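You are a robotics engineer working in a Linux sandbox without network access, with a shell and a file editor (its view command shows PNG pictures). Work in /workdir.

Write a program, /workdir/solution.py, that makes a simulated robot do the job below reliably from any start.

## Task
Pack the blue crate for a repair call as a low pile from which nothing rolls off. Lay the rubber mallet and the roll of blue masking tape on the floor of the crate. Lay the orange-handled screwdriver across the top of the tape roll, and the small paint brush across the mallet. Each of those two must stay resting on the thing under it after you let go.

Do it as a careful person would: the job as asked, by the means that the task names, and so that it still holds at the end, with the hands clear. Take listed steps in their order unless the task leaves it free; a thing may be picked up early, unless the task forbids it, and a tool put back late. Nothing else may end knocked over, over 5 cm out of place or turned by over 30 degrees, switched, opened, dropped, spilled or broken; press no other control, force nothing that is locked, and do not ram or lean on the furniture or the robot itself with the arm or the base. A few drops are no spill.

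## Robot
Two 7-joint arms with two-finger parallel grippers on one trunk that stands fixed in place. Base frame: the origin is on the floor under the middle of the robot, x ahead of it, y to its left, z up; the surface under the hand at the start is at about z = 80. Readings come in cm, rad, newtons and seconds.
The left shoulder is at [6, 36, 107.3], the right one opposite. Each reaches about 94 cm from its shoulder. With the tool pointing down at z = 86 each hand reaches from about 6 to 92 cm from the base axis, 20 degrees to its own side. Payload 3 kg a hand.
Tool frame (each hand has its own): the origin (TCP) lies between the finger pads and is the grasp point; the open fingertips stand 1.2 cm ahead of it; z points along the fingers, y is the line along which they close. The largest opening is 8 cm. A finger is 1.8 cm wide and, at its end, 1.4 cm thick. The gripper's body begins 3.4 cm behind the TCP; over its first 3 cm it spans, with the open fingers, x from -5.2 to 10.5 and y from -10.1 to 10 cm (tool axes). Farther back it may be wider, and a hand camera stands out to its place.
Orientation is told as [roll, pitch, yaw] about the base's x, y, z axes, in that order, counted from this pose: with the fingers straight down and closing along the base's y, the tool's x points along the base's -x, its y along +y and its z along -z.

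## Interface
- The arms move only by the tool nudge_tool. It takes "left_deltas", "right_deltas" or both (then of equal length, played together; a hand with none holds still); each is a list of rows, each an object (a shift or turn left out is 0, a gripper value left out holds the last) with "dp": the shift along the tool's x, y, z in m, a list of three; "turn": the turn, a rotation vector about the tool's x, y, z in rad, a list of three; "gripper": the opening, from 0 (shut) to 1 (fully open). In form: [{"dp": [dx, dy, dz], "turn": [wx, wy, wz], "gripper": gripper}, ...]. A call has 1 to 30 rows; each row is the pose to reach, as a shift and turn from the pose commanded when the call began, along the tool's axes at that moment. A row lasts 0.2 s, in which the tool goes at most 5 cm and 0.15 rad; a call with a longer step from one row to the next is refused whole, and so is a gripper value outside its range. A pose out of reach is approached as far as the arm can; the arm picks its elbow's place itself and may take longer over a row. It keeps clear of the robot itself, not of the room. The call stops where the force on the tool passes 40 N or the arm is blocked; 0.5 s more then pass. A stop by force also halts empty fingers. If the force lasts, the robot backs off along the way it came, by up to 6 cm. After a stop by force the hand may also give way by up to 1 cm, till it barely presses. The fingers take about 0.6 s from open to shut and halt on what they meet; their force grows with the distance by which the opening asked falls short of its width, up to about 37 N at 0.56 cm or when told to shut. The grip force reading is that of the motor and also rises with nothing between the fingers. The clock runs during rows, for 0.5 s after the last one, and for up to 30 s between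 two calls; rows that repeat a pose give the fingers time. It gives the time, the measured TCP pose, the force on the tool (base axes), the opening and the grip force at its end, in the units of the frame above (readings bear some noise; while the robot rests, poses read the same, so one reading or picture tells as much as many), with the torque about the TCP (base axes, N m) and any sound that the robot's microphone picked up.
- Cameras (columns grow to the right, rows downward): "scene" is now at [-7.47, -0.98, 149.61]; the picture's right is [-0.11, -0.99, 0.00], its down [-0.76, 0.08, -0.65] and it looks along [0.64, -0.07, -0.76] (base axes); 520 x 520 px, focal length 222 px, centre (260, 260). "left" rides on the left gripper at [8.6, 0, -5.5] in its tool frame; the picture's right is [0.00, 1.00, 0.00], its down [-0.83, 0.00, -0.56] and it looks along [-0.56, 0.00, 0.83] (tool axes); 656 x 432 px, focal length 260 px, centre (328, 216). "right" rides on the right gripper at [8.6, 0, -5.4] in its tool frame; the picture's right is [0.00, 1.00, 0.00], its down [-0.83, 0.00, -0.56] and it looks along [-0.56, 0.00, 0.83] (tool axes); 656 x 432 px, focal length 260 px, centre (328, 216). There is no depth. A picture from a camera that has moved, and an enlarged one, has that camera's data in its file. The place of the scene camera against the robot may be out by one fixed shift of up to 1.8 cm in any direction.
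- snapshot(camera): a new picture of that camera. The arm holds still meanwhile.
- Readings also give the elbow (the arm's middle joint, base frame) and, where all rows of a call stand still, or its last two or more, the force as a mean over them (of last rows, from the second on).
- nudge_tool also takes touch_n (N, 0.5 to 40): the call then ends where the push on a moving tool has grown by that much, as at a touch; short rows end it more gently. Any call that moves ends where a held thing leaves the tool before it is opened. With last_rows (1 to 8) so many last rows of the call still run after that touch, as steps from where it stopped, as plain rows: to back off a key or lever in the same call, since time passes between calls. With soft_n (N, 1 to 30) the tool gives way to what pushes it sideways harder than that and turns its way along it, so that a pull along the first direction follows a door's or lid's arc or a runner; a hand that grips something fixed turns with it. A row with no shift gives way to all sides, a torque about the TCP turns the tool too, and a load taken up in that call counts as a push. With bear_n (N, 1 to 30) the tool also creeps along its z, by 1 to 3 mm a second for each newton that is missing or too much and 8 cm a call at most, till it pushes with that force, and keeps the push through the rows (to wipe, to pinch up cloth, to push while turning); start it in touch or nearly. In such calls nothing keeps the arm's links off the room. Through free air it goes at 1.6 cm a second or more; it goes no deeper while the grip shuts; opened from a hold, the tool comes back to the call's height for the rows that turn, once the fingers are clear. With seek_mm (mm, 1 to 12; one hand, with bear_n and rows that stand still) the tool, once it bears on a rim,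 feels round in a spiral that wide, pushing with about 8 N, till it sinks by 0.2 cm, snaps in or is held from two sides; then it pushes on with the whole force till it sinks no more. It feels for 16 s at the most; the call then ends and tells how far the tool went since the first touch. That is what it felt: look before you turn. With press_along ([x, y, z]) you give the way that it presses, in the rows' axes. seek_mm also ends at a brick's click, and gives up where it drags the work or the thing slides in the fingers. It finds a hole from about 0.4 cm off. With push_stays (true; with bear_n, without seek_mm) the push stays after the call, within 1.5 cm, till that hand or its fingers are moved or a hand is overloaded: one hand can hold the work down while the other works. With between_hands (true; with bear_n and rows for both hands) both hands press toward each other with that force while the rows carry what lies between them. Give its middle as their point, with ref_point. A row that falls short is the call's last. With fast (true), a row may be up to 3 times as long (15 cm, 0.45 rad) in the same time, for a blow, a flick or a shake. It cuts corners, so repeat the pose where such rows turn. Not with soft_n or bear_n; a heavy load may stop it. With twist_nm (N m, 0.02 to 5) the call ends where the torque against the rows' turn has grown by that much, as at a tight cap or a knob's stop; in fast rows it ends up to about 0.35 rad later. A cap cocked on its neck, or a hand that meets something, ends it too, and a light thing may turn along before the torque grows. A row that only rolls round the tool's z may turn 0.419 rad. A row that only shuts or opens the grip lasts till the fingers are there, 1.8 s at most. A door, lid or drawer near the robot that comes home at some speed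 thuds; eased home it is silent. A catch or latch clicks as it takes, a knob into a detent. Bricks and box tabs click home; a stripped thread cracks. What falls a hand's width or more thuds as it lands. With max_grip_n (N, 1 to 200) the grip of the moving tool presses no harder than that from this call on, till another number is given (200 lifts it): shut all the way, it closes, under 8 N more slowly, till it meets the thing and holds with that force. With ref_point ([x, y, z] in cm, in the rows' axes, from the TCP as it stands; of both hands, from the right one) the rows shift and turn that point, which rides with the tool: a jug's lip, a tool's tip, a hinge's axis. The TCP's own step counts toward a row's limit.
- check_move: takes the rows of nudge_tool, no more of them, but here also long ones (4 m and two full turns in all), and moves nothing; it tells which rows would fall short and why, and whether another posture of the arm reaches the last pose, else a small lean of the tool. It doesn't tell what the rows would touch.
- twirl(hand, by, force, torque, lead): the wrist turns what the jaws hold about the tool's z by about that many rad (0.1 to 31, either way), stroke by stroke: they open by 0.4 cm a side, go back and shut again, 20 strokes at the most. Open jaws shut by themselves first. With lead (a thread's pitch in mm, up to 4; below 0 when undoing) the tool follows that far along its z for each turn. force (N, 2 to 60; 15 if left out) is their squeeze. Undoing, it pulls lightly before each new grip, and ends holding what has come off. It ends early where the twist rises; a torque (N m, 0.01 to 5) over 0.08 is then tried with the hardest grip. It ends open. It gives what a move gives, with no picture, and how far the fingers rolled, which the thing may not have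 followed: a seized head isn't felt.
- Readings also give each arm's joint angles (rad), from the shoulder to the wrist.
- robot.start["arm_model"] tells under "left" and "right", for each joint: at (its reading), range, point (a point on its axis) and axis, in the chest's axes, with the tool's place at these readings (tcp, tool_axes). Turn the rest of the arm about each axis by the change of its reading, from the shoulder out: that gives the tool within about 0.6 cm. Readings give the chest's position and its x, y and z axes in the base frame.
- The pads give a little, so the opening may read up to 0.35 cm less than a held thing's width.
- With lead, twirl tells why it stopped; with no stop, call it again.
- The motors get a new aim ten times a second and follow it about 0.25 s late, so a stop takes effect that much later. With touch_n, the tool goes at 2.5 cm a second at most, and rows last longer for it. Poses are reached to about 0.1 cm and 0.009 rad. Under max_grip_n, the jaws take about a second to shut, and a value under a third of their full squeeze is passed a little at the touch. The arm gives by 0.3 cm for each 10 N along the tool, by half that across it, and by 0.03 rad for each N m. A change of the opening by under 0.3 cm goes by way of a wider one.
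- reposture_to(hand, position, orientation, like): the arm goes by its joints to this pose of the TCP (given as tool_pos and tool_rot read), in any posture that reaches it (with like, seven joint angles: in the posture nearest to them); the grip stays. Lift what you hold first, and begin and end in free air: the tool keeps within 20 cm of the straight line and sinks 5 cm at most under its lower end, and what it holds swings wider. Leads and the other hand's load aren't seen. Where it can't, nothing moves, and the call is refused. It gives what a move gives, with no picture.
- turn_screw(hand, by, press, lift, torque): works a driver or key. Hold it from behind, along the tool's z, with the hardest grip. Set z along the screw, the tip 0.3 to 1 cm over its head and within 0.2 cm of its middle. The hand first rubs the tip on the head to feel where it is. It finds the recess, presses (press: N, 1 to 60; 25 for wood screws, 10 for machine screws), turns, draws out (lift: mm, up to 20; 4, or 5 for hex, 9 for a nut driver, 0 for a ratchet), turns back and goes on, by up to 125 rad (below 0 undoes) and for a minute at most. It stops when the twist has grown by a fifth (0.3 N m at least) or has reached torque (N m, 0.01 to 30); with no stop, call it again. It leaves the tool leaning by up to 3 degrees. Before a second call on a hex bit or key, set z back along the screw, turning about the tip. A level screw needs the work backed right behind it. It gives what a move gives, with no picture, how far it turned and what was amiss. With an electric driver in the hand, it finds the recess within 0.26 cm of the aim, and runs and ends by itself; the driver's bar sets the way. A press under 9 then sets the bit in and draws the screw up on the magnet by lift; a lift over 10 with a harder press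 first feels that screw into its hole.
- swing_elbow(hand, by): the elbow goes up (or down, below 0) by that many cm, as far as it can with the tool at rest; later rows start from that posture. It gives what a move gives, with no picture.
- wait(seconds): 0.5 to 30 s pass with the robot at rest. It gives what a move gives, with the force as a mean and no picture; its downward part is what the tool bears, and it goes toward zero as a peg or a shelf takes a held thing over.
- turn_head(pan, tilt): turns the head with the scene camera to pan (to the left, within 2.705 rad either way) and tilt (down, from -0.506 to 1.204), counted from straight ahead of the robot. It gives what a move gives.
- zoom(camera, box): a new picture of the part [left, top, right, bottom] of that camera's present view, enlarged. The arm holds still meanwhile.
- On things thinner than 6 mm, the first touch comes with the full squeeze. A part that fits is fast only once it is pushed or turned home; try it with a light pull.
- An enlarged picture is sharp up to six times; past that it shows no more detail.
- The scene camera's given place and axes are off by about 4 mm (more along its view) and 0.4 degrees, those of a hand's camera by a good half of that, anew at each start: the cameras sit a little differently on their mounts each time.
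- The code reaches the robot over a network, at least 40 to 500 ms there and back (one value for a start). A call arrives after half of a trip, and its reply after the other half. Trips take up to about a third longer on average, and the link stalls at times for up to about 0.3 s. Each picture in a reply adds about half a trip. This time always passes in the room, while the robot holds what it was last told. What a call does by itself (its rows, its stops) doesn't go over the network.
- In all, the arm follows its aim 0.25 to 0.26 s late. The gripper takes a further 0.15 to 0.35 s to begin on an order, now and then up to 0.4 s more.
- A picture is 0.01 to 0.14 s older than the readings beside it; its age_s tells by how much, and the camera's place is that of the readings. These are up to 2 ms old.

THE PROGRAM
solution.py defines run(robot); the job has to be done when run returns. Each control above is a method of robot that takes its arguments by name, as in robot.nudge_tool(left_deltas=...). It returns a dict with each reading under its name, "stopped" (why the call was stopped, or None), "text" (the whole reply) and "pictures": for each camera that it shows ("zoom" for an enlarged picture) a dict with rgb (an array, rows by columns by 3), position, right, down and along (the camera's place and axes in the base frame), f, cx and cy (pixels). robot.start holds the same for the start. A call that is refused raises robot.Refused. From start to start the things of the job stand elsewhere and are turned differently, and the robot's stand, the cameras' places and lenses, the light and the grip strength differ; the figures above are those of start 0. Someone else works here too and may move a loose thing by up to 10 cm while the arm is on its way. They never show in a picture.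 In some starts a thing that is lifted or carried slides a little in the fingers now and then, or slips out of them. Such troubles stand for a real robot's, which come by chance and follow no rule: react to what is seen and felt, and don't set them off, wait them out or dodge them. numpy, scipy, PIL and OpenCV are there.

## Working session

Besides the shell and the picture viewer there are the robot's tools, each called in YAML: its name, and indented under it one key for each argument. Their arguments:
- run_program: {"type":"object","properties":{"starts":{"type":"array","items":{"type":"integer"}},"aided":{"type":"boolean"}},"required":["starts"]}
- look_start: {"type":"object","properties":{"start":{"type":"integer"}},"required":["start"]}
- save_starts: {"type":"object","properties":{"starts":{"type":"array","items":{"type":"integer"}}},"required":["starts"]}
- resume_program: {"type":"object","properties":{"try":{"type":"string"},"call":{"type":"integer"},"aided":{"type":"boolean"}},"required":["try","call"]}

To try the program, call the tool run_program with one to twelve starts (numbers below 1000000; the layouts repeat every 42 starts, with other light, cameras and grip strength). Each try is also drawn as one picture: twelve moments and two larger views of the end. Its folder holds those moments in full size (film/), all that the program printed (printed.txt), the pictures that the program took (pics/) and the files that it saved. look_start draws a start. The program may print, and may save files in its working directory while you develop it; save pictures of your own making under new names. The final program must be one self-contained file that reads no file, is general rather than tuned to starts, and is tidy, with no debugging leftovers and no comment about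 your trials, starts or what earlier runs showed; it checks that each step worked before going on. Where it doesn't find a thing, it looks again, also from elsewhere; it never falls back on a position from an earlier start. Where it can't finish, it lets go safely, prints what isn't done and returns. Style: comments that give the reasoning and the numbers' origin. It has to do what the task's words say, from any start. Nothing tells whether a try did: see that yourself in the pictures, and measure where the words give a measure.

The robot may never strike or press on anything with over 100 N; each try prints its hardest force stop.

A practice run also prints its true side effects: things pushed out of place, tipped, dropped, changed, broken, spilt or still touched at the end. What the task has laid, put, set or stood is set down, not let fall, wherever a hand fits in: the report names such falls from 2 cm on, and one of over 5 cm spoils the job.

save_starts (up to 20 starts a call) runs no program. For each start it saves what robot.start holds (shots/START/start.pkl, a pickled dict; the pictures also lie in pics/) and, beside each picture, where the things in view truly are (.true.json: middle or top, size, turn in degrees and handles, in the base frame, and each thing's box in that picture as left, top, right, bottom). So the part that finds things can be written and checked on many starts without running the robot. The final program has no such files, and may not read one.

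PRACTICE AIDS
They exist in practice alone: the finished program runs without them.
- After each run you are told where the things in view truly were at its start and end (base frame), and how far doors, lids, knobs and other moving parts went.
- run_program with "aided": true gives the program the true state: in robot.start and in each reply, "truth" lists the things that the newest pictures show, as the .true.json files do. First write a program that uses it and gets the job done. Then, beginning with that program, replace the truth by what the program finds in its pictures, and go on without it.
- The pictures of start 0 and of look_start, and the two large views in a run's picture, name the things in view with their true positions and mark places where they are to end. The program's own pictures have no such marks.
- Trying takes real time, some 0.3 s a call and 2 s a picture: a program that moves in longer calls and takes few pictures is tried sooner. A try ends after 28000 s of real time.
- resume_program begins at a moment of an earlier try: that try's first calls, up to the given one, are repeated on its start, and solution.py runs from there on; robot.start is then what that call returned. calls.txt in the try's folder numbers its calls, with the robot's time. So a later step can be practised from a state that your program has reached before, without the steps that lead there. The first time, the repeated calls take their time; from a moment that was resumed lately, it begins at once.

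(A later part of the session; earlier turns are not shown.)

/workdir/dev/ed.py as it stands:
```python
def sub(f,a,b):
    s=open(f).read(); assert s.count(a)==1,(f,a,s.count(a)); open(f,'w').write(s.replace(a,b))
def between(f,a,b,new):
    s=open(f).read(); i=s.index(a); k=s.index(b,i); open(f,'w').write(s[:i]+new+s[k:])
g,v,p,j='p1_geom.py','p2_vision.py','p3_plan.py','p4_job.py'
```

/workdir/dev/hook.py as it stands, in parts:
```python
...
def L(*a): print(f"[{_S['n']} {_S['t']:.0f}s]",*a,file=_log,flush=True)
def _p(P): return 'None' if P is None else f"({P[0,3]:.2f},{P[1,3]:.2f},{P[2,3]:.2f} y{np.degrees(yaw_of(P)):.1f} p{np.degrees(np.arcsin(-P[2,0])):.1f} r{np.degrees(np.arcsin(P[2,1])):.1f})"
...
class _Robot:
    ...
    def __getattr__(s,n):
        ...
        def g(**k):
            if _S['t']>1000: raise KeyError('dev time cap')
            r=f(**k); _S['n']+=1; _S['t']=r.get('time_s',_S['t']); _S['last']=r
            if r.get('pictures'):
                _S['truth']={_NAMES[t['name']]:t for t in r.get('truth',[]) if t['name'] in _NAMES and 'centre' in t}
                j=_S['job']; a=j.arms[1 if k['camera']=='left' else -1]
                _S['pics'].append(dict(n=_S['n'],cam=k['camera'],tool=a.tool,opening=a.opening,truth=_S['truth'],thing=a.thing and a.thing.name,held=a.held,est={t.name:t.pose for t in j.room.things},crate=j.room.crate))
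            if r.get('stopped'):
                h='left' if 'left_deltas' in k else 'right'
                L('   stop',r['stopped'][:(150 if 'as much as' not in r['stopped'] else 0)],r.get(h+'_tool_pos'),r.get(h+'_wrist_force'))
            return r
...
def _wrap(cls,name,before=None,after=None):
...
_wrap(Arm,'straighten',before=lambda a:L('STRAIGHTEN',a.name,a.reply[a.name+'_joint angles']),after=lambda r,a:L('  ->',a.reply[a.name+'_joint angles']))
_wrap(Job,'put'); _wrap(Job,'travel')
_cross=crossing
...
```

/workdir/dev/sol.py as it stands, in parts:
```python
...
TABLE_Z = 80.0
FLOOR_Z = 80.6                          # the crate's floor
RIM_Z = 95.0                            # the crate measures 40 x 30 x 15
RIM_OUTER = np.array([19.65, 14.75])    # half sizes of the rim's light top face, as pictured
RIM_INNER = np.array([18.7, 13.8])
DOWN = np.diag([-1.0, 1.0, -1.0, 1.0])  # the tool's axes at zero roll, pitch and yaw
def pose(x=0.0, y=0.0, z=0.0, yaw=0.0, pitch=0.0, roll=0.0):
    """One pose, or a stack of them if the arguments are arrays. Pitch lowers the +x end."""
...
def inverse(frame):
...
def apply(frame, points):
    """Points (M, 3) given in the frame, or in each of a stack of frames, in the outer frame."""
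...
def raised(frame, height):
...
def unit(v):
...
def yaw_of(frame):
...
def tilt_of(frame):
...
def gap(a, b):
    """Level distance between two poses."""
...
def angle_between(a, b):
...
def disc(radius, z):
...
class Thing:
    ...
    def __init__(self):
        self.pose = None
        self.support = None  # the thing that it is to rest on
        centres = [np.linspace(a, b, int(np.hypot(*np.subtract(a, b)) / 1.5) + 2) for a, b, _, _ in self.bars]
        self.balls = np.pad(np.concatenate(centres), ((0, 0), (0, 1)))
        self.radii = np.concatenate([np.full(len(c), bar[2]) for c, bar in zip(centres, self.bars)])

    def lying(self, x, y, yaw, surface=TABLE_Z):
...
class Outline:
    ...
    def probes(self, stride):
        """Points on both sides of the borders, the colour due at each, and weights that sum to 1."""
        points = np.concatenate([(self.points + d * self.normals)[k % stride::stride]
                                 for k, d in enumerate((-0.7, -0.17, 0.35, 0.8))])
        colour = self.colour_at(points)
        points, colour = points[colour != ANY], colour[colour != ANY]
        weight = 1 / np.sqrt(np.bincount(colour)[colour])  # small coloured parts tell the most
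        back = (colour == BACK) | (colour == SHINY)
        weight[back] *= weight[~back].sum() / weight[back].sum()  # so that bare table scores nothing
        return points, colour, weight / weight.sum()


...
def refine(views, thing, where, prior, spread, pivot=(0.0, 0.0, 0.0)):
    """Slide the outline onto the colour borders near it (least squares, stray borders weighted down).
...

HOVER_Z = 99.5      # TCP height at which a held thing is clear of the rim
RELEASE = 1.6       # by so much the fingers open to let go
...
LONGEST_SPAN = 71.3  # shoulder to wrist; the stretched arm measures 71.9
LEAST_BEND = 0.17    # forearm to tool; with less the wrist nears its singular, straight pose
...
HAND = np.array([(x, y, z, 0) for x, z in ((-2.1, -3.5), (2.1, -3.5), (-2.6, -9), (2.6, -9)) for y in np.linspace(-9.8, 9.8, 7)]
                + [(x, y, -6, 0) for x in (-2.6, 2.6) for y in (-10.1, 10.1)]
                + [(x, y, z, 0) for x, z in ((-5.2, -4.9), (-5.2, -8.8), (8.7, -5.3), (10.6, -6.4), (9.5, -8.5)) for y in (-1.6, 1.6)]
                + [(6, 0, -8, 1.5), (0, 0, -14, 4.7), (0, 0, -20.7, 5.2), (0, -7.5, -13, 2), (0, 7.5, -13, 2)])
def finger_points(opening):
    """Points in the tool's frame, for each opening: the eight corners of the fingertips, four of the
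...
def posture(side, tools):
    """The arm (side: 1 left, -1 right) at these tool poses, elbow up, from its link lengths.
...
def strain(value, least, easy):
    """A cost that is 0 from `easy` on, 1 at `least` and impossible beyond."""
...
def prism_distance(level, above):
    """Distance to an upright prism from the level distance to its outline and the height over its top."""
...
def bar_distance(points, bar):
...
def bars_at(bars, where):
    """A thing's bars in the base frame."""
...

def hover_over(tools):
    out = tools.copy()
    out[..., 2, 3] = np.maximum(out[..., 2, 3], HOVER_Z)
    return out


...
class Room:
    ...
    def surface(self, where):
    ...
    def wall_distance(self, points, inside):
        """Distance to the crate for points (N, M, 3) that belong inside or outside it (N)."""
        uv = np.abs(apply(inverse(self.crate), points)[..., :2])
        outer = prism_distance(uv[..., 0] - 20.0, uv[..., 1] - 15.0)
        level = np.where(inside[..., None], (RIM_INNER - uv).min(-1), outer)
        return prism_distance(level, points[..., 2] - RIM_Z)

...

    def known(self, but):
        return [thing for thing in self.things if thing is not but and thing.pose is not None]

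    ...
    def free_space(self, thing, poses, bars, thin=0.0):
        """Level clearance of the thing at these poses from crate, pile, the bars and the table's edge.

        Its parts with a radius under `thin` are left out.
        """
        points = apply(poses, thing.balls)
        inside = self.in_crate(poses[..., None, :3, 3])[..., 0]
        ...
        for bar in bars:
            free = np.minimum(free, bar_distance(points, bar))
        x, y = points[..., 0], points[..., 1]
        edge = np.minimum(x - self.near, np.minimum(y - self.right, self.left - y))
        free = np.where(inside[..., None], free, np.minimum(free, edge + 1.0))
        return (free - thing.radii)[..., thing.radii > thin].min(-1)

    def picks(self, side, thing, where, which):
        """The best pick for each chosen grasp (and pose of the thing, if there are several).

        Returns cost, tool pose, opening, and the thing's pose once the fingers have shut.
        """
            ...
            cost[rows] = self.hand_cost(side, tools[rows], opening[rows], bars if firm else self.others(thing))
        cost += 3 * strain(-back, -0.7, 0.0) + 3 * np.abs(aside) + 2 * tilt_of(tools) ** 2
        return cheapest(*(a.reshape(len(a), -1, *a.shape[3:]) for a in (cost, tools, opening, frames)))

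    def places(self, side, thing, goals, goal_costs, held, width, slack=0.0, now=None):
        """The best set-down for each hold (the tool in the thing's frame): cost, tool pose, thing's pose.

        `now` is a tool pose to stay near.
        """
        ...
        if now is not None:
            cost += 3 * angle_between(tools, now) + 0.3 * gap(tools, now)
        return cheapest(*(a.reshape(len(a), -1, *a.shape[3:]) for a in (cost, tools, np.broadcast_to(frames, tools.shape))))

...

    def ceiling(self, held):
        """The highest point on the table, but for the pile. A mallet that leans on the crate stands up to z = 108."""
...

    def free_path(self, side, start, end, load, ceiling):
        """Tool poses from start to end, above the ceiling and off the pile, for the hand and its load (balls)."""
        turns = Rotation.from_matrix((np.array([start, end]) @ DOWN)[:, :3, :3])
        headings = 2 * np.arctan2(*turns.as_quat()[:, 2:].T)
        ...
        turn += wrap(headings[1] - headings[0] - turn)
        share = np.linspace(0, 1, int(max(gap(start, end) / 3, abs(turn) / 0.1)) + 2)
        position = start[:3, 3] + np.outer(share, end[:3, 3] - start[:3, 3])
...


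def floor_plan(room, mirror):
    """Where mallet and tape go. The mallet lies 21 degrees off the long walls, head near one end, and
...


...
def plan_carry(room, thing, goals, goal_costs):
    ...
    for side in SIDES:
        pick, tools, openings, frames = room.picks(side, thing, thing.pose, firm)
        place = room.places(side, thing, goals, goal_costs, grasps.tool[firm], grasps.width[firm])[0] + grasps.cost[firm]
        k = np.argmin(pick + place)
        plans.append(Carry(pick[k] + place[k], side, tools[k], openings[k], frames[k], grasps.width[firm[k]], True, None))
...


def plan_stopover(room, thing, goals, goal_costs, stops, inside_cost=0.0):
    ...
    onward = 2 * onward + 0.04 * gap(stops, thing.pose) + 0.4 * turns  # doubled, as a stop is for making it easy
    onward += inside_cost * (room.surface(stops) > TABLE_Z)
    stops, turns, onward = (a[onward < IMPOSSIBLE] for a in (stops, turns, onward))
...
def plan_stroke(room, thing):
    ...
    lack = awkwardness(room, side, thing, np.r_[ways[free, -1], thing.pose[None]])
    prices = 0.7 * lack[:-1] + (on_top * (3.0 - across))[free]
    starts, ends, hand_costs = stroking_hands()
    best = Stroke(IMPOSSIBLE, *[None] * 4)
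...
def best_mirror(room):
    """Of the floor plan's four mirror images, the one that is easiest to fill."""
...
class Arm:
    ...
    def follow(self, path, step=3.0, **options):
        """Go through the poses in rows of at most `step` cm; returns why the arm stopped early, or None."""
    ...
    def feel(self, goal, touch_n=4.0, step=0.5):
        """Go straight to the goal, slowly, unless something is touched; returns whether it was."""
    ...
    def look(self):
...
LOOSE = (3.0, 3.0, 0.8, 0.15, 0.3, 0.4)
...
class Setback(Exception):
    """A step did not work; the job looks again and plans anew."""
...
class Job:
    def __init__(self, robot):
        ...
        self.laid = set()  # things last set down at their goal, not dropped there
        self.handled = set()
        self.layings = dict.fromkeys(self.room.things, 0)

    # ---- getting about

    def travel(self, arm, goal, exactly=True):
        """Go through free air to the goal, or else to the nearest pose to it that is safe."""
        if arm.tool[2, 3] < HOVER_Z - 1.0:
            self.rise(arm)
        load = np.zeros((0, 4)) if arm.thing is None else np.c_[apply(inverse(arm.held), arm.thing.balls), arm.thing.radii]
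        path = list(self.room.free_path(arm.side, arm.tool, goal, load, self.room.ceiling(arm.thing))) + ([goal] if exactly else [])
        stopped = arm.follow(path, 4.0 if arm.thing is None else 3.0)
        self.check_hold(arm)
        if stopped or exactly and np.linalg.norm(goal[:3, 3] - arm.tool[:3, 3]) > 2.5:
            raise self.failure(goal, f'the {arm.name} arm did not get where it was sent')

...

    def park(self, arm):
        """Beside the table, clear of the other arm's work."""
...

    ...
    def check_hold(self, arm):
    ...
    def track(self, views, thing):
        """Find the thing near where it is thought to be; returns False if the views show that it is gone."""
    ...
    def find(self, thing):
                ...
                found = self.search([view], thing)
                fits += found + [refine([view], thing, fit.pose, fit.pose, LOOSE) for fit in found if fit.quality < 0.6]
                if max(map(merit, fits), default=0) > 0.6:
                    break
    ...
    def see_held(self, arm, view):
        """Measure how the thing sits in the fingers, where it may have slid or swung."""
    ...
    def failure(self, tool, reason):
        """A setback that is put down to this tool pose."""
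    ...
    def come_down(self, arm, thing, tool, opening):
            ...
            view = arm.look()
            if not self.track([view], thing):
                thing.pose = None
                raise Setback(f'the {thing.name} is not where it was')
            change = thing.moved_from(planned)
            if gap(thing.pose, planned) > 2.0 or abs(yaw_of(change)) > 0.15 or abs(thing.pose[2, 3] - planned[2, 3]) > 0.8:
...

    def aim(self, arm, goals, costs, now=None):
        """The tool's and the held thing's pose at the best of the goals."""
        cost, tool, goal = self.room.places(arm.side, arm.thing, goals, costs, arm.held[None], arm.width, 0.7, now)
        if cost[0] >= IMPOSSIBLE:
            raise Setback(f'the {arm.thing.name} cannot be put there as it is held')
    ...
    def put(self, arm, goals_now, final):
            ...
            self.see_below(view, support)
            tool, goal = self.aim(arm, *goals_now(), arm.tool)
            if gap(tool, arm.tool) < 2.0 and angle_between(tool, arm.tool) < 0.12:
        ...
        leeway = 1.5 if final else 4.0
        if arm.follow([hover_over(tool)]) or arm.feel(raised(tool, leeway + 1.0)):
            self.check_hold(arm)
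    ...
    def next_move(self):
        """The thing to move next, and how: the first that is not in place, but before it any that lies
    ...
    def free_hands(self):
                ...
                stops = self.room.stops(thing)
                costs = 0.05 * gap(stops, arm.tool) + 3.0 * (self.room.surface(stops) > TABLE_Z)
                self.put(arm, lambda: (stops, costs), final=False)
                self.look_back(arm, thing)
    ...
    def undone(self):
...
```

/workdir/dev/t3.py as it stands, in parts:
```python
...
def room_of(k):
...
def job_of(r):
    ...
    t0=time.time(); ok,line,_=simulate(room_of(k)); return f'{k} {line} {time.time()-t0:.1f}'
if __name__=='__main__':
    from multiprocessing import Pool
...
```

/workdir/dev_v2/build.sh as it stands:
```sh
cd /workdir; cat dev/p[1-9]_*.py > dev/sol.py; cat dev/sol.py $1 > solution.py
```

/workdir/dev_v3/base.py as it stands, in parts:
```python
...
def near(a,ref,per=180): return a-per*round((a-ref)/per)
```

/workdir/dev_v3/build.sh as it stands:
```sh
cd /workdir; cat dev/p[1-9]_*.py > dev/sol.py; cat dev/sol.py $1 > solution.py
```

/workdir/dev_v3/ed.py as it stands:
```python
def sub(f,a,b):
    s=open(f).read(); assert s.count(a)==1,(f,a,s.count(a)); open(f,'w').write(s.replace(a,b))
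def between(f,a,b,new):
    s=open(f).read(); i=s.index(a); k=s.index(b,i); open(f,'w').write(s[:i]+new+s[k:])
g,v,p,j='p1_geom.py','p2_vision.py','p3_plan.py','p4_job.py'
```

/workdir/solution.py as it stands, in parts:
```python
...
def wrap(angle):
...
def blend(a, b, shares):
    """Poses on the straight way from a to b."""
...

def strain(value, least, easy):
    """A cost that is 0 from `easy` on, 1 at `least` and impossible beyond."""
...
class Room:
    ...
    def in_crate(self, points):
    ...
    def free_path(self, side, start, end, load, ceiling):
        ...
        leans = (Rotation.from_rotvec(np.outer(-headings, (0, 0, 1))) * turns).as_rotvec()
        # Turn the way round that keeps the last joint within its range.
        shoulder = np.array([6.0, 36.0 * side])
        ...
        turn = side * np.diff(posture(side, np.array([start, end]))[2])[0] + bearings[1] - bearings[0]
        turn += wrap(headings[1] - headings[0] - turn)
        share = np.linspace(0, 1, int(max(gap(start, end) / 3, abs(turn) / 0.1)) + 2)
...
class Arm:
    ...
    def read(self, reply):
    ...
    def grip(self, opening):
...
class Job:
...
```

```bash
cd /workdir/dev; cp -r ../dev ../dev_v4; cat > /tmp/e.py <<'EOF'
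from ed import *
sub(g,"""        centres = [np.linspace(a, b, int(np.hypot(*np.subtract(a, b)) / 1.5) + 2) for a, b, _, _ in self.bars]
        self.balls = np.pad(np.concatenate(centres), ((0, 0), (0, 1)))
        self.radii = np.concatenate([np.full(len(c), bar[2]) for c, bar in zip(centres, self.bars)])
""","""        balls = np.array([(*centre, 0.0, radius, top) for a, b, radius, top in self.bars
                          for centre in np.linspace(a, b, int(np.hypot(*np.subtract(a, b)) / 1.5) + 2)])
        self.balls, self.radii = balls[:, :3], balls[:, 3]
        self.underside = np.concatenate([ball[:3] + disc(ball[3], -ball[4])[::4] for ball in balls])
""")
sub(v,"weight[~back].sum() / weight[back].sum()  #","weight[~back].sum() / (weight[back].sum() + 1e-9)  #")
sub(p,"HOVER_Z = 99.5      # TCP height at which a held thing is clear of the rim","HOVER_Z = 99.5      # TCP height at which the hand is clear of the rim")
sub(p,"""def hover_over(tools):
    out = tools.copy()
    out[..., 2, 3] = np.maximum(out[..., 2, 3], HOVER_Z)""","""def hover_over(tools, height=HOVER_Z):
    out = tools.copy()
    out[..., 2, 3] = np.maximum(out[..., 2, 3], height)""")
sub(p,"""    def known(self, but):""","""    def edge_distance(self, points):
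        x, y = points[..., 0], points[..., 1]
        return np.minimum(x - self.near, np.minimum(y - self.right, self.left - y))

    def edge_cost(self, thing, poses):
        \"\"\"A thing that rolls or slips near the table's edge is lost; they bounce up to 20 cm far.\"\"\"
        centres = apply(poses, [(thing.balance, 0, 0)])[..., 0, :]
        return 6 * strain(self.edge_distance(centres), 0.0, 20.0) * (self.surface(poses) == TABLE_Z)

    def known(self, but=None):""")
sub(p,"""        x, y = points[..., 0], points[..., 1]
        edge = np.minimum(x - self.near, np.minimum(y - self.right, self.left - y))
        free = np.where(inside[..., None], free, np.minimum(free, edge + 1.0))""","""        free = np.where(inside[..., None], free, np.minimum(free, self.edge_distance(points) + 1.0))""")
# picks toward
sub(p,"""    def picks(self, side, thing, where, which):
        \"\"\"The best pick for each chosen grasp (and pose of the thing, if there are several).

        Returns""","""    def picks(self, side, thing, where, which, ends=None):
        \"\"\"The best pick for each chosen grasp (and pose of the thing, if there are several), with
        little turning from there to the tool poses `ends`.

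        Returns""")
sub(p,"""        cost += 3 * strain(-back, -0.7, 0.0) + 3 * np.abs(aside) + 2 * tilt_of(tools) ** 2
""","""        cost += 3 * strain(-back, -0.7, 0.0) + 3 * np.abs(aside) + 2 * tilt_of(tools) ** 2
        if ends is not None:
            cost += 0.4 * angle_between(tools, ends[:, None, None])
""")
sub(p,"""held, width, slack=0.0, now=None):""","""held, width, slack=0.0, now=None, loyalty=0.0):""")
sub(p,"""        `now` is a tool pose to stay near.""","""        `loyalty` is the cost of each radian and each 10 cm from the tool pose `now`.""")
sub(p,"""            cost += 3 * angle_between(tools, now) + 0.3 * gap(tools, now)""","""            cost += loyalty * (angle_between(tools, now) + gap(tools, now) / 10)""")
sub(p,"""        pick, tools, openings, frames = room.picks(side, thing, thing.pose, firm)
        place = room.places(side, thing, goals, goal_costs, grasps.tool[firm], grasps.width[firm])[0] + grasps.cost[firm]
""","""        place, ends, _ = room.places(side, thing, goals, goal_costs, grasps.tool[firm], grasps.width[firm])
        place += grasps.cost[firm]
        pick, tools, openings, frames = room.picks(side, thing, thing.pose, firm, ends)
""")
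sub(p,"    onward += inside_cost * (room.surface(stops) > TABLE_Z)","    onward += inside_cost * (room.surface(stops) > TABLE_Z) + room.edge_cost(thing, stops)")
sub(p,"    prices = 0.7 * lack[:-1] + (on_top * (3.0 - across))[free]","""    prices = 0.7 * lack[:-1] + (on_top * (3.0 - across))[free]
    prices += room.edge_cost(thing, ways[free, -1]) - room.edge_cost(thing, thing.pose)""")
between(p,"    def ceiling(self, held):","        turns = Rotation.from_matrix((np.array([start, end])",'''    def ceiling(self):
        """The highest point on the table, but for the pile. A mallet that leans on the crate stands up to z = 108."""
        tops = [bar[3] for thing in self.known() for bar in bars_at(thing.bars, thing.pose)]
        return max(tops + [108.0 if self.mallet.pose is None else RIM_Z])

    def ground(self, points, radii, carried):
        """The top of what lies within 2.5 cm of under each ball. Flat things are taken to be anywhere."""
        uv = np.abs(apply(inverse(self.crate), points)[..., :2])
        wall = np.maximum((RIM_INNER - uv).min(-1), prism_distance(*np.moveaxis(uv - CRATE_HALF, -1, 0)))
        top = np.where(wall < radii + 2.5, RIM_Z, TABLE_Z + 2.0)
        for other in self.known(but=carried):
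            for bar in bars_at(other.bars, other.pose):
                top = np.maximum(top, (bar_distance(points, bar) < radii + 2.5) * bar[3])
        return top

    def free_path(self, side, start, end, carried=None, held=None):
        """Tool poses from start to end, in reach and off the pile. The empty hand goes over everything;
        a carried thing rises only where it must, so that it never has far to fall."""
''')
between(p,"        share = np.linspace(0, 1, int(max(gap(start, end) / 3","def floor_plan",'''        share = np.linspace(0, 1, int(max(gap(start, end) / 2, abs(turn) / 0.06)) + 2)
        position = start[:3, 3] + np.outer(share, end[:3, 3] - start[:3, 3])
        lean = leans[0] + np.outer(share, leans[1] - leans[0])
        load = apply(inverse(held), carried.underside) if carried else np.zeros((0, 3))
        body = np.r_[HAND[:, :3], finger_points(8.0), load]
        radii = np.pad(HAND[:, 3], (0, len(body) - len(HAND)))
        for _ in range(40):
            tools = pose(*position.T, headings[0] + share * turn)
            tools[:, :3, :3] = tools[:, :3, :3] @ Rotation.from_rotvec(lean).as_matrix()
            tools = tools @ DOWN
            span, bend = posture(side, tools)[:2]
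            points = apply(tools, body)
            ground = self.ground(points, radii, carried) if carried else self.ceiling()
            height = position[:, 2] + (ground + 2.5 + radii - points[..., 2]).max(1)
            height = np.maximum.accumulate(np.maximum(height, np.r_[height[1:], 0]))  # up a step early, and staying up
            position[:, 2] = np.maximum(position[:, 2], height)
            position[:, 0] -= np.maximum(0, (points[..., 0] + radii).max(1) + 3.0 - self.pile_front)
            position[:, :2] -= unit(position[:, :2] - shoulder) * np.maximum(0, span - LONGEST_SPAN)[:, None]
            lean *= 1 - 0.5 * np.clip(LEAST_BEND + 0.03 - bend, 0, 0.2)[:, None]
            if np.abs(position - tools[:, :3, 3]).max() < 0.05 and bend.min() > LEAST_BEND + 0.02:
                break
        return tools


''')
sub(p,"        outer = prism_distance(uv[..., 0] - 20.0, uv[..., 1] - 15.0)\n","        outer = prism_distance(*np.moveaxis(uv - CRATE_HALF, -1, 0))\n")
sub(g,"""RIM_Z = 95.0                            # the crate measures 40 x 30 x 15
""","""RIM_Z = 95.0                            # the crate measures 40 x 30 x 15
CRATE_HALF = np.array([20.0, 15.0])
""")
between(j,"    def travel(self, arm, goal, exactly=True):","    def park(self, arm):",'''    def go(self, arm, path):
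        stopped = arm.follow(path, 4.0)
        self.check_hold(arm)
        if stopped or np.linalg.norm(path[-1][:3, 3] - arm.tool[:3, 3]) > 2.5:
            raise self.failure(path[-1], f'the {arm.name} arm did not get where it was sent')

    def travel(self, arm, goal, exactly=True):
        """Take the empty hand through free air to the goal, or else to the nearest pose to it that is safe."""
        if arm.tool[2, 3] < HOVER_Z - 1.0:
            self.rise(arm)
        self.go(arm, [*self.room.free_path(arm.side, arm.tool, goal), *([goal] if exactly else [])])

    def carry(self, arm, tool):
        """Take the held thing to 5 cm over this tool pose, or as much higher as the way there demands."""
        path = self.room.free_path(arm.side, arm.tool, hover_over(raised(tool, 5.0), arm.tool[2, 3]), arm.thing, arm.held)
        self.go(arm, [hover_over(arm.tool, path[0, 2, 3]), *path, hover_over(tool, path[-1, 2, 3])])

    def rise(self, arm, height=HOVER_Z):
        """Straight up: gently while among the things, and no further if the hand catches on something."""
        clear = raised(arm.tool, 3.0)
        caught = arm.feel(clear, 12.0) or clear[2, 3] < height and arm.follow([hover_over(clear, height)], 1.5)
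        self.check_hold(arm)
        if caught:
            raise Setback(f'the {arm.name} hand caught on something as it rose')

''')
sub(j,"""    def aim(self, arm, goals, costs, now=None):
        \"\"\"The tool's and the held thing's pose at the best of the goals.\"\"\"
        cost, tool, goal = self.room.places(arm.side, arm.thing, goals, costs, arm.held[None], arm.width, 0.7, now)
""","""    def aim(self, arm, goals, costs, loyalty):
        \"\"\"The tool's and the held thing's pose at the best of the goals.\"\"\"
        cost, tool, goal = self.room.places(arm.side, arm.thing, goals, costs, arm.held[None], arm.width,
                                            slack=0.7, now=arm.tool, loyalty=loyalty)
""")
sub(j,"""        self.rise(arm)
        self.see_held(arm, arm.look())  # it must not hang lower than reckoned as it crosses the rim
        tool, goal = self.aim(arm, *goals_now())
        for _ in range(3):
            self.travel(arm, hover_over(tool))
""","""        self.rise(arm, height=0.0)
        self.see_held(arm, arm.look())  # it must not hang lower than reckoned as it crosses the rim
        tool, goal = self.aim(arm, *goals_now(), loyalty=0.4)
        for _ in range(3):
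            self.carry(arm, tool)
""")
sub(j,"self.aim(arm, *goals_now(), arm.tool)","self.aim(arm, *goals_now(), loyalty=3.0)")
sub(j,"        if arm.follow([hover_over(tool)]) or arm.feel(raised(tool, leeway + 1.0)):","        if arm.follow([hover_over(tool, arm.tool[2, 3])]) or arm.feel(raised(tool, leeway + 1.0)):")
sub(j,"costs = 0.05 * gap(stops, arm.tool) + 3.0 * (self.room.surface(stops) > TABLE_Z)","costs = 0.05 * gap(stops, arm.tool) + 3.0 * (self.room.surface(stops) > TABLE_Z)\n                costs += self.room.edge_cost(thing, stops)")
# refuted places
sub(j,"        self.handled = set()\n","        self.handled = set()\n        self.refuted = {thing: [] for thing in self.room.things}  # poses at which a close look did not show it\n")
sub(j,"""            if not self.track([view], thing):
                thing.pose = None
                raise Setback(f'the {thing.name} is not where it was')""","""            if not self.track([view], thing):
                self.refuted[thing].append(thing.pose)
                thing.pose = None
                raise Setback(f'the {thing.name} is not where it was')""")
sub(j,"""                fits += found + [refine([view], thing, fit.pose, fit.pose, LOOSE) for fit in found if fit.quality < 0.6]
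""","""                found += [refine([view], thing, fit.pose, fit.pose, LOOSE) for fit in found if fit.quality < 0.6]
                fits += [fit for fit in found  # only a very good fit is believed again where one proved false
                         if fit.quality > 0.82 or all(gap(fit.pose, wrong) > 3.0 for wrong in self.refuted[thing])]
""")
sub('hook.py',"_wrap(Job,'put'); _wrap(Job,'travel')","_wrap(Job,'put'); _wrap(Job,'travel'); _wrap(Job,'go',before=lambda j,a,P:a.thing and L(' carry z',' '.join(f'{q[2,3]:.0f}' for q in P[::2]),f'turn{np.degrees(angle_between(P[0],P[-1])):.0f}',_p(P[-1]@DOWN)))")
sub('hook.py',"_S['t']>1000","_S['t']>900")
EOF
PYTHONPATH=. python /tmp/e.py; bash build.sh dev/hook.py; cat > t17.py <<'EOF'
# carry paths of the offline plans
from t3 import *
def one(k):
    r=room_of(k); j=job_of(r); j.mirror=best_mirror(r); out=[]
    for it in range(14):
        if not j.undone(): break
        t,p=j.next_move(); j.laid.discard(t)
        if isinstance(p,Stroke): t.pose=p.result; out.append(f'  {t.name} stroke -> {p.result[:2,3].round()}'); continue
        if not p.firm: t.pose=t.lying(*p.stop[:2,3],yaw_of(p.stop),r.surface(p.stop)); out.append(f'  {t.name} drag -> {p.stop[:2,3].round()}'); continue
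        held=inverse(p.gripped)@p.tool; now=raised(p.tool,3)
        goals=j.goals(t) if p.stop is None else (p.stop[None],np.zeros(1))
        c,tool,goal=r.places(p.side,t,*goals,held[None],p.width,0.7,now,0.4); t0=time.time()
        path=r.free_path(p.side,now,hover_over(raised(tool[0],5),now[2,3]),t,held); dt=time.time()-t0
        com=apply(path@inverse(held),[(t.balance,0,0)])[:,0]; hi=com[:,2]>93
        out.append(f"  {t.name} c{p.cost:.0f} {'stop '+str(p.stop[:2,3].round()) if p.stop is not None else ''} n{len(path)} low{(~hi).sum()} top{path[:,2,3].max():.1f} edge0 {r.edge_distance(com[0]):.0f} edgehi {r.edge_distance(com[hi][0]) if hi.any() else -1:.0f} turn{np.degrees(angle_between(path[0],path[-1])):.0f} end{np.linalg.norm(path[-1,:2,3]-tool[0,:2,3]):.1f} {dt:.2f}s")
        t.pose=goal[0]
        if p.stop is None: j.laid.add(t); j.layings[t]+=1
    return f'{k}\n'+'\n'.join(out)
if __name__=='__main__':
    from multiprocessing import Pool
    for l in Pool(2).imap(one,[int(a) for a in sys.argv[1:]] or range(20)): print(l,flush=True)
EOF
OMP_NUM_THREADS=1 python t17.py
```

```text
0
  mallet c10  n71 low0 top100.9 edge0 10 edgehi 10 turn121 end0.0 0.01s
  tape c0  n26 low6 top99.0 edge0 6 edgehi 18 turn5 end0.0 0.00s
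  screwdriver c6  n24 low7 top100.1 edge0 9 edgehi 17 turn53 end0.0 0.01s
  brush stroke -> [ 64. -38.]
  brush c3  n32 low0 top99.0 edge0 17 edgehi 17 turn103 end0.0 0.01s
1
  mallet c6 stop [58. 12.] n19 low19 top88.9 edge0 18 edgehi -1 turn60 end0.0 0.01s
  mallet c2  n35 low0 top100.5 edge0 15 edgehi 15 turn116 end0.0 0.01s
  tape c1  n24 low8 top99.0 edge0 6 edgehi 21 turn2 end0.0 0.00s
  screwdriver c2  n22 low2 top99.9 edge0 5 edgehi 9 turn64 end0.0 0.00s
  brush c1  n21 low5 top99.1 edge0 6 edgehi 12 turn44 end0.0 0.00s
2
  mallet c4  n52 low4 top100.5 edge0 18 edgehi 20 turn173 end0.0 0.01s
  tape c0  n25 low9 top99.0 edge0 4 edgehi 19 turn2 end0.0 0.00s
  screwdriver c0  n19 low4 top99.9 edge0 20 edgehi 25 turn14 end0.0 0.00s
  brush c1  n24 low4 top99.0 edge0 9 edgehi 13 turn55 end0.0 0.00s
3
  mallet c2  n16 low1 top100.5 edge0 20 edgehi 22 turn43 end0.0 0.00s
  tape c0  n24 low8 top99.0 edge0 4 edgehi 10 turn5 end0.0 0.00s
  screwdriver c2  n21 low0 top99.9 edge0 16 edgehi 16 turn30 end0.0 0.00s
  brush c1  n22 low6 top99.0 edge0 6 edgehi 18 turn65 end0.0 0.00s
4
  mallet c5 stop [70. 12.] n9 low9 top87.8 edge0 18 edgehi -1 turn0 end0.0 0.00s
  mallet c2  n59 low0 top100.5 edge0 14 edgehi 14 turn161 end0.0 0.01s
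  tape c1  n28 low13 top99.0 edge0 6 edgehi 28 turn2 end0.0 0.00s
  screwdriver c3  n26 low3 top100.2 edge0 8 edgehi 11 turn83 end0.0 0.00s
  brush c1  n21 low4 top99.0 edge0 6 edgehi 13 turn61 end0.0 0.00s
5
  mallet c3  n28 low3 top100.5 edge0 21 edgehi 26 turn93 end0.0 0.01s
  tape c1  n24 low12 top99.0 edge0 7 edgehi 28 turn5 end0.0 0.00s
  screwdriver stroke -> [ 89. -47.]
  screwdriver c3  n21 low1 top100.2 edge0 10 edgehi 12 turn13 end0.0 0.00s
  brush c2  n18 low2 top99.1 edge0 2 edgehi 6 turn13 end0.0 0.00s
6
  mallet c3  n72 low0 top100.5 edge0 10 edgehi 10 turn116 end0.0 0.01s
  tape c1  n21 low4 top99.0 edge0 5 edgehi 13 turn6 end0.0 0.00s
  brush c4 stop [ 75. -44.] n10 low10 top86.5 edge0 7 edgehi -1 turn30 end0.0 0.00s
  screwdriver stroke -> [ 93. -43.]
  screwdriver stroke -> [ 90. -44.]
  screwdriver c2  n24 low2 top100.0 edge0 10 edgehi 14 turn13 end0.0 0.00s
  brush c2  n25 low2 top99.1 edge0 11 edgehi 14 turn82 end0.0 0.00s
7
  mallet c2  n76 low3 top100.5 edge0 15 edgehi 16 turn103 end0.0 0.01s
  tape c4  n24 low4 top99.1 edge0 9 edgehi 15 turn6 end0.0 0.00s
  screwdriver c2  n21 low0 top100.0 edge0 9 edgehi 9 turn24 end0.0 0.00s
  brush c2  n46 low10 top99.0 edge0 6 edgehi 12 turn154 end0.0 0.01s
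8
  mallet c2  n78 low1 top100.5 edge0 11 edgehi 11 turn98 end0.0 0.01s
  tape c0  n20 low2 top99.0 edge0 6 edgehi 10 turn1 end0.0 0.00s
  screwdriver drag -> [ 66. -44.]
  screwdriver c1  n22 low2 top99.9 edge0 12 edgehi 15 turn69 end0.0 0.01s
  brush c2  n31 low9 top99.0 edge0 5 edgehi 13 turn102 end0.0 0.00s
9
  mallet c6 stop [70. 12.] n10 low10 top87.8 edge0 21 edgehi -1 turn30 end0.0 0.00s
  mallet c2  n16 low0 top100.4 edge0 26 edgehi 26 turn45 end0.0 0.01s
  tape c1  n20 low5 top99.0 edge0 12 edgehi 15 turn7 end0.0 0.00s
  screwdriver stroke -> [ 90. -54.]
  screwdriver c12 stop [66.  8.] n35 low1 top99.6 edge0 2 edgehi 4 turn30 end0.0 0.01s
  screwdriver c2  n18 low0 top99.9 edge0 21 edgehi 21 turn39 end0.0 0.00s
  brush c2  n27 low0 top99.0 edge0 6 edgehi 6 turn88 end0.0 0.00s
10
  mallet c3  n48 low6 top100.4 edge0 15 edgehi 16 turn161 end0.0 0.01s
  tape c5  n67 low32 top99.2 edge0 8 edgehi 23 turn134 end0.0 0.01s
  screwdriver c10  n40 low3 top100.6 edge0 13 edgehi 14 turn133 end0.0 0.01s
  brush c2  n70 low26 top99.0 edge0 4 edgehi 9 turn123 end0.0 0.01s
11
  mallet c2  n21 low0 top100.4 edge0 17 edgehi 17 turn49 end0.0 0.01s
  tape c0  n19 low2 top99.0 edge0 4 edgehi 8 turn37 end0.0 0.00s
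  screwdriver c1  n27 low3 top99.9 edge0 6 edgehi 11 turn20 end0.0 0.00s
  brush c1  n21 low4 top99.0 edge0 4 edgehi 12 turn31 end0.0 0.00s
12
  mallet c5  n50 low7 top100.4 edge0 18 edgehi 22 turn166 end0.0 0.01s
  tape c1  n27 low10 top99.0 edge0 5 edgehi 23 turn1 end0.0 0.00s
  screwdriver c1  n28 low4 top99.9 edge0 17 edgehi 20 turn92 end0.0 0.01s
  brush c1  n22 low4 top99.0 edge0 9 edgehi 12 turn68 end0.0 0.00s
13
  mallet c1  n17 low0 top100.5 edge0 18 edgehi 18 turn21 end0.0 0.00s
  tape c1  n23 low9 top99.0 edge0 6 edgehi 24 turn0 end0.0 0.00s
  screwdriver stroke -> [ 89. -27.]
  screwdriver stroke -> [ 86. -28.]
  screwdriver c4  n44 low0 top100.3 edge0 25 edgehi 25 turn146 end0.0 0.00s
  brush c2  n47 low2 top99.0 edge0 10 edgehi 10 turn156 end0.0 0.00s
14
  mallet c9 stop [59. 12.] n80 low11 top100.0 edge0 21 edgehi 19 turn90 end0.0 0.01s
  mallet c1  n17 low2 top100.5 edge0 8 edgehi 10 turn29 end0.0 0.00s
  tape c7 stop [67. 20.] n19 low19 top86.7 edge0 5 edgehi -1 turn60 end0.0 0.00s
  tape c2  n34 low1 top99.0 edge0 15 edgehi 16 turn112 end0.0 0.00s
  screwdriver stroke -> [ 92. -44.]
  screwdriver c4  n27 low0 top99.9 edge0 6 edgehi 6 turn86 end0.0 0.00s
  brush c2  n36 low6 top99.0 edge0 6 edgehi 9 turn119 end0.0 0.00s
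15
  mallet c2  n70 low0 top100.5 edge0 10 edgehi 10 turn123 end0.0 0.01s
  tape c1  n20 low4 top99.0 edge0 5 edgehi 13 turn7 end0.0 0.00s
  screwdriver c2  n21 low0 top99.9 edge0 14 edgehi 14 turn26 end0.0 0.00s
  brush c1  n17 low0 top99.0 edge0 8 edgehi 8 turn42 end0.0 0.00s
16
  mallet c6  n49 low0 top100.5 edge0 14 edgehi 14 turn165 end0.0 0.01s
  tape c1  n21 low7 top99.0 edge0 5 edgehi 18 turn42 end0.0 0.00s
  screwdriver c8  n90 low3 top100.6 edge0 11 edgehi 12 turn58 end0.0 0.01s
  brush c1  n18 low3 top99.1 edge0 11 edgehi 14 turn10 end0.0 0.00s
17
  mallet c10 stop [67. 20.] n36 low3 top99.9 edge0 24 edgehi 24 turn120 end0.0 0.01s
  mallet c2  n70 low12 top100.4 edge0 10 edgehi 12 turn123 end0.0 0.02s
  tape c1  n29 low14 top99.0 edge0 4 edgehi 12 turn5 end0.0 0.00s
  screwdriver drag -> [ 79. -40.]
  screwdriver c2  n20 low0 top99.9 edge0 12 edgehi 12 turn64 end0.0 0.01s
  brush c1  n20 low1 top99.0 edge0 8 edgehi 10 turn22 end0.0 0.00s
18
  mallet c1  n17 low0 top100.5 edge0 15 edgehi 15 turn26 end0.0 0.00s
  tape c3  n25 low12 top99.2 edge0 7 edgehi 28 turn17 end0.0 0.00s
  screwdriver c3  n20 low2 top100.0 edge0 11 edgehi 15 turn9 end0.0 0.00s
  brush c3  n19 low5 top99.0 edge0 7 edgehi 16 turn21 end0.0 0.00s
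19
  mallet c4  n20 low0 top100.4 edge0 18 edgehi 18 turn57 end0.0 0.00s
  tape c1  n85 low27 top99.0 edge0 5 edgehi 22 turn73 end0.0 0.00s
  screwdriver drag -> [ 66. -44.]
  screwdriver c0  n21 low1 top99.9 edge0 13 edgehi 15 turn5 end0.0 0.00s
  brush c1  n18 low0 top99.0 edge0 7 edgehi 7 turn24 end0.0 0.00s
```

```bash
cd /workdir/dev; cat > /tmp/e.py <<'EOF'
from ed import *
sub(p,'''def strain(value, least, easy):''','''def turn_between(side, a, b):
    """About how far the hand turns from a to b, going the way round that keeps the last joint in its range."""
    bearings = [np.arctan2(tool[..., 1, 3] - 36.0 * side, tool[..., 0, 3] - 6.0) for tool in (a, b)]
    return side * (posture(side, b)[2] - posture(side, a)[2]) + bearings[1] - bearings[0]


def strain(value, least, easy):''')
between(p,"        # Turn the way round that keeps the last joint within its range.","        turn += wrap(headings[1]",'''        shoulder, turn = np.array([6.0, 36.0 * side]), turn_between(side, start, end)
''')
sub(p,"cost += 0.4 * angle_between(tools, ends[:, None, None])","cost += 0.5 * np.abs(turn_between(side, tools, ends[:, None, None]))")
sub(p,"            cost += loyalty * (angle_between(tools, now) + gap(tools, now) / 10)","""            turn = np.maximum(angle_between(now, tools), np.abs(turn_between(side, now, tools)))
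            cost += loyalty * (turn + gap(now, tools) / 10)""")
sub(j,"loyalty=0.4","loyalty=0.5")
EOF
PYTHONPATH=. python /tmp/e.py; bash build.sh dev/hook.py; sed -i 's/now,0.4)/now,0.5)/' t17.py; OMP_NUM_THREADS=1 python t17.py 0 6 7 10 14 16 19 | cut -c1-100
cat > drop.py <<'EOF'

# ===== DEV: forced drops during a carry =====
_D=dict(n={},rng=None)
_go=Job.go
DROPS=globals().get('DROPS',{'mallet':1,'tape':1,'screwdriver':1,'brush':1})
def _g(j,arm,path):
    t=arm.thing
    if _D['rng'] is None: _D['rng']=np.random.default_rng(int(abs(arm.tool[0,3])*1000)+globals().get('SEED',0))
    if t is not None and _D['n'].get(t.name,0)<DROPS.get(t.name,0) and j.room.in_crate(path[-1][None,:3,3])[0] and not j.room.in_crate(arm.tool[None,:3,3])[0]:
        path=np.array(path)
        fine=np.concatenate([blend(a,b,[0,.5]) for a,b in zip(path[:-1],path[1:])]+[path[-1:]])
        com=apply(fine@inverse(arm.held),[(t.balance,0,0)])[:,0]
        uv=np.abs(apply(inverse(j.room.crate),com)[:,:2]); d=(RIM_INNER+.5-uv).min(1)
        want=_D['rng'].uniform(*{'mallet':(-9,12),'tape':(-4.5,2)}.get(t.name,(-4,14)))
        k=int(np.argmin(np.abs(d-want)+10*(com[:,2]<95)))
        _D['n'][t.name]=_D['n'].get(t.name,0)+1
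        arm.follow(list(fine[:k+1]),4.0)
        L('FORCED DROP',t.name,f'inside by {d[k]:.1f}',_p(arm.tool@inverse(arm.held)))
        arm.grip(8.0); arm.grip(0.0); j.check_hold(arm)
    return _go(j,arm,path)
Job.go=_g
EOF
echo "DROPS={'tape':3,'screwdriver':1,'brush':1}" > cfg.py; bash build.sh "dev/hook.py dev/cfg.py dev/drop.py"; python -c "import ast;ast.parse(open('../solution.py').read())"
```

```text
0
  mallet c11  n37 low2 top100.9 edge0 10 edgehi 10 turn121 end0.0 0.01s
  tape c0  n26 low6 top99.0 edge0 6 edgehi 18 turn5 end0.0 0.00s
  screwdriver c6  n24 low7 top100.1 edge0 9 edgehi 17 turn53 end0.0 0.01s
  brush stroke -> [ 64. -38.]
  brush c3  n32 low0 top99.0 edge0 17 edgehi 17 turn103 end0.0 0.00s
6
  mallet c4  n23 low1 top100.4 edge0 10 edgehi 11 turn74 end0.0 0.01s
  tape c0  n22 low4 top99.0 edge0 5 edgehi 12 turn9 end0.0 0.00s
  brush c4 stop [ 75. -44.] n10 low10 top86.5 edge0 7 edgehi -1 turn30 end0.0 0.00s
  screwdriver stroke -> [ 93. -43.]
  screwdriver stroke -> [ 90. -44.]
  screwdriver c3  n31 low4 top100.0 edge0 10 edgehi 16 turn102 end0.0 0.01s
  brush c2  n42 low3 top99.1 edge0 11 edgehi 13 turn140 end0.0 0.01s
7
  mallet c3  n36 low2 top100.5 edge0 15 edgehi 16 turn119 end0.0 0.01s
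  tape c5  n39 low10 top99.0 edge0 10 edgehi 20 turn129 end0.0 0.00s
  screwdriver c3  n13 low1 top99.9 edge0 9 edgehi 11 turn26 end0.0 0.00s
  brush c2  n22 low3 top99.0 edge0 6 edgehi 11 turn68 end0.0 0.00s
10
  mallet c1  n17 low2 top100.5 edge0 15 edgehi 14 turn19 end0.0 0.00s
  tape c6 stop [71.  8.] n18 low18 top86.7 edge0 8 edgehi -1 turn0 end0.0 0.00s
  tape c1  n16 low0 top99.0 edge0 19 edgehi 19 turn16 end0.0 0.00s
  screwdriver c10  n14 low1 top100.6 edge0 13 edgehi 15 turn43 end0.0 0.00s
  brush c1  n21 low3 top99.0 edge0 4 edgehi 7 turn57 end0.0 0.00s
14
  mallet c9 stop [59. 12.] n80 low11 top100.0 edge0 21 edgehi 19 turn90 end0.0 0.01s
  mallet c1  n17 low2 top100.5 edge0 8 edgehi 10 turn29 end0.0 0.00s
  tape c7 stop [67. 20.] n19 low19 top86.7 edge0 5 edgehi -1 turn60 end0.0 0.00s
  tape c2  n34 low1 top99.0 edge0 15 edgehi 16 turn112 end0.0 0.00s
  screwdriver stroke -> [ 92. -44.]
  screwdriver c4  n27 low0 top99.9 edge0 6 edgehi 6 turn86 end0.0 0.01s
  brush c2  n36 low6 top99.0 edge0 6 edgehi 9 turn119 end0.0 0.01s
16
  mallet c7  n49 low0 top100.5 edge0 14 edgehi 14 turn165 end0.0 0.01s
  tape c1  n21 low7 top99.0 edge0 5 edgehi 18 turn42 end0.0 0.00s
  screwdriver c9  n24 low0 top100.6 edge0 11 edgehi 11 turn49 end0.0 0.00s
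  brush c3  n57 low18 top99.0 edge0 11 edgehi 15 turn170 end0.0 0.01s
19
  mallet c5  n30 low0 top100.5 edge0 16 edgehi 16 turn99 end0.0 0.01s
  tape c1  n21 low5 top99.0 edge0 5 edgehi 14 turn2 end0.0 0.00s
  screwdriver drag -> [ 66. -44.]
  screwdriver c1  n21 low0 top99.9 edge0 13 edgehi 13 turn67 end0.0 0.00s
  brush c1  n16 low0 top99.0 edge0 7 edgehi 7 turn19 end0.0 0.00s
```

run_program:
  starts: [11,12,18]
  aided: true

```text
start 11: the program ran to its end; ended at 353 s after 176 calls; force stops 0; side effects: cross screwdriver was let fall 2 cm into its place; picture: runs/021_start11/film.png
truly, at the start (base frame, cm): rubber mallet middle [82.6, 26.3, 82.9], turned -180.0 degrees; blue crate top [71.0, -5.6, 80.6], turned -110.0 degrees; masking tape middle [68.2, 39.4, 81.2], turned -88.0 degrees; cross screwdriver middle [85.4, -43.5, 81.5], turned 42.0 degrees; paint brush middle [61.7, -46.4, 80.6], turned 170.0 degrees; blue crate middle [71.0, -5.6, 87.5], turned -110.0 degrees
truly, at the end (base frame, cm): rubber mallet middle [74.8, -7.0, 83.5], turned -131.0 degrees; masking tape middle [71.9, 3.0, 81.8], turned -12.0 degrees; cross screwdriver middle [80.8, -22.8, 96.6], turned 33.0 degrees; paint brush middle [61.7, -46.4, 80.6], turned 170.0 degrees
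Trying again: the mallet lies elsewhere now.
Trying again: the tape slipped out of the fingers.
Trying again: the screwdriver slipped out of the fingers.
Not finished: the screwdriver is nowhere to be seen. Not in place: screwdriver, brush.

start 12: the program ran to its end; ended at 904 s after 427 calls; force stops 0; side effects: masking tape was let fall 2 cm into its place; picture: runs/021_start12/film.png
truly, at the start (base frame, cm): rubber mallet middle [81.9, 20.0, 82.9], turned -180.0 degrees; blue crate top [72.1, -10.4, 80.6], turned 7.0 degrees; masking tape middle [83.1, 33.0, 81.2], turned 173.0 degrees; cross screwdriver middle [78.9, -40.8, 81.5], turned -114.0 degrees; paint brush middle [61.9, -46.7, 80.6], turned -172.0 degrees; blue crate middle [72.1, -10.4, 87.5], turned 7.0 degrees
truly, at the end (base frame, cm): rubber mallet middle [71.3, -6.0, 83.5], turned -15.0 degrees; blue crate top [72.1, -10.4, 80.6], turned 7.0 degrees; masking tape middle [71.7, 4.1, 96.2], turned 169.0 degrees; cross screwdriver middle [78.9, -40.8, 81.5], turned -114.0 degrees; paint brush middle [61.9, -46.7, 80.6], turned -172.0 degrees
Trying again: the mallet lies elsewhere now.
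Trying again: the tape slipped out of the fingers.
Trying again: the tape is not where it was.
Trying again: the tape is not where it was.
Trying again: the tape is not where it was.
Trying again: the tape is not where it was.
Trying again: the tape is not where it was.
Trying again: the tape is not where it was.
Trying again: the tape lies elsewhere now.
Trying again: the tape is not where it was.
Trying again: the tape is not where it was.
Trying again: the tape is not where it was.
Trying again: the tape is not where it was.
^^^^^^^^^^^^^^^
  File "solution.py", line 1156, in play
    reply = self.robot.nudge_tool(**{f'{self.name}_deltas': rows}, **options)
  File "solution.py", line 1738, in g
    if _S['t']>900: raise KeyError('dev time cap')
                    ^^^^^^^^^^^^^^^^^^^^^^^^^^^^^^
KeyError: 'dev time cap'

start 18: the program ran to its end; ended at 902 s after 393 calls; force stops 0; side effects: tape was dropped, not set down; masking tape was let fall 6 cm into its place; cross screwdriver was let fall 3 cm into its place; picture: runs/021_start18/film.png
truly, at the start (base frame, cm): rubber mallet middle [76.0, 21.4, 82.9], turned -180.0 degrees; blue crate top [67.4, -7.4, 80.6], turned -5.0 degrees; masking tape middle [94.5, 36.3, 81.2], turned -52.0 degrees; cross screwdriver middle [93.6, -38.1, 81.5], turned 30.0 degrees; paint brush middle [71.9, -44.2, 80.6], turned 85.0 degrees; blue crate middle [67.4, -7.4, 87.5], turned -5.0 degrees
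truly, at the end (base frame, cm): rubber mallet middle [66.8, -11.5, 83.5], turned 154.0 degrees; blue crate top [67.4, -7.5, 80.6], turned -5.0 degrees; masking tape middle [75.3, -5.7, 81.8], turned -38.0 degrees; cross screwdriver middle [84.5, -17.8, 95.9], turned 33.0 degrees; paint brush middle [71.9, -44.2, 80.6], turned 85.0 degrees
Trying again: the mallet lies elsewhere now.
Trying again: the tape slipped out of the fingers.
Trying again: the tape slipped out of the fingers.
Trying again: the tape slipped out of the fingers.
Trying again: the screwdriver slipped out of the fingers.
Trying again: the screwdriver lies where neither hand can get at it.
Trying again: the screwdriver lies where neither hand can get at it.
Trying again: the screwdriver lies where neither hand can get at it.
Trying again: the screwdriver lies where neither hand can get at it.
Trying again: the screwdriver lies where neither hand can get at it.
^^^^^^^^^^^^^^^
  File "solution.py", line 1156, in play
    reply = self.robot.nudge_tool(**{f'{self.name}_deltas': rows}, **options)
  File "solution.py", line 1738, in g
    if _S['t']>900: raise KeyError('dev time cap')
                    ^^^^^^^^^^^^^^^^^^^^^^^^^^^^^^
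KeyError: 'dev time cap'
```

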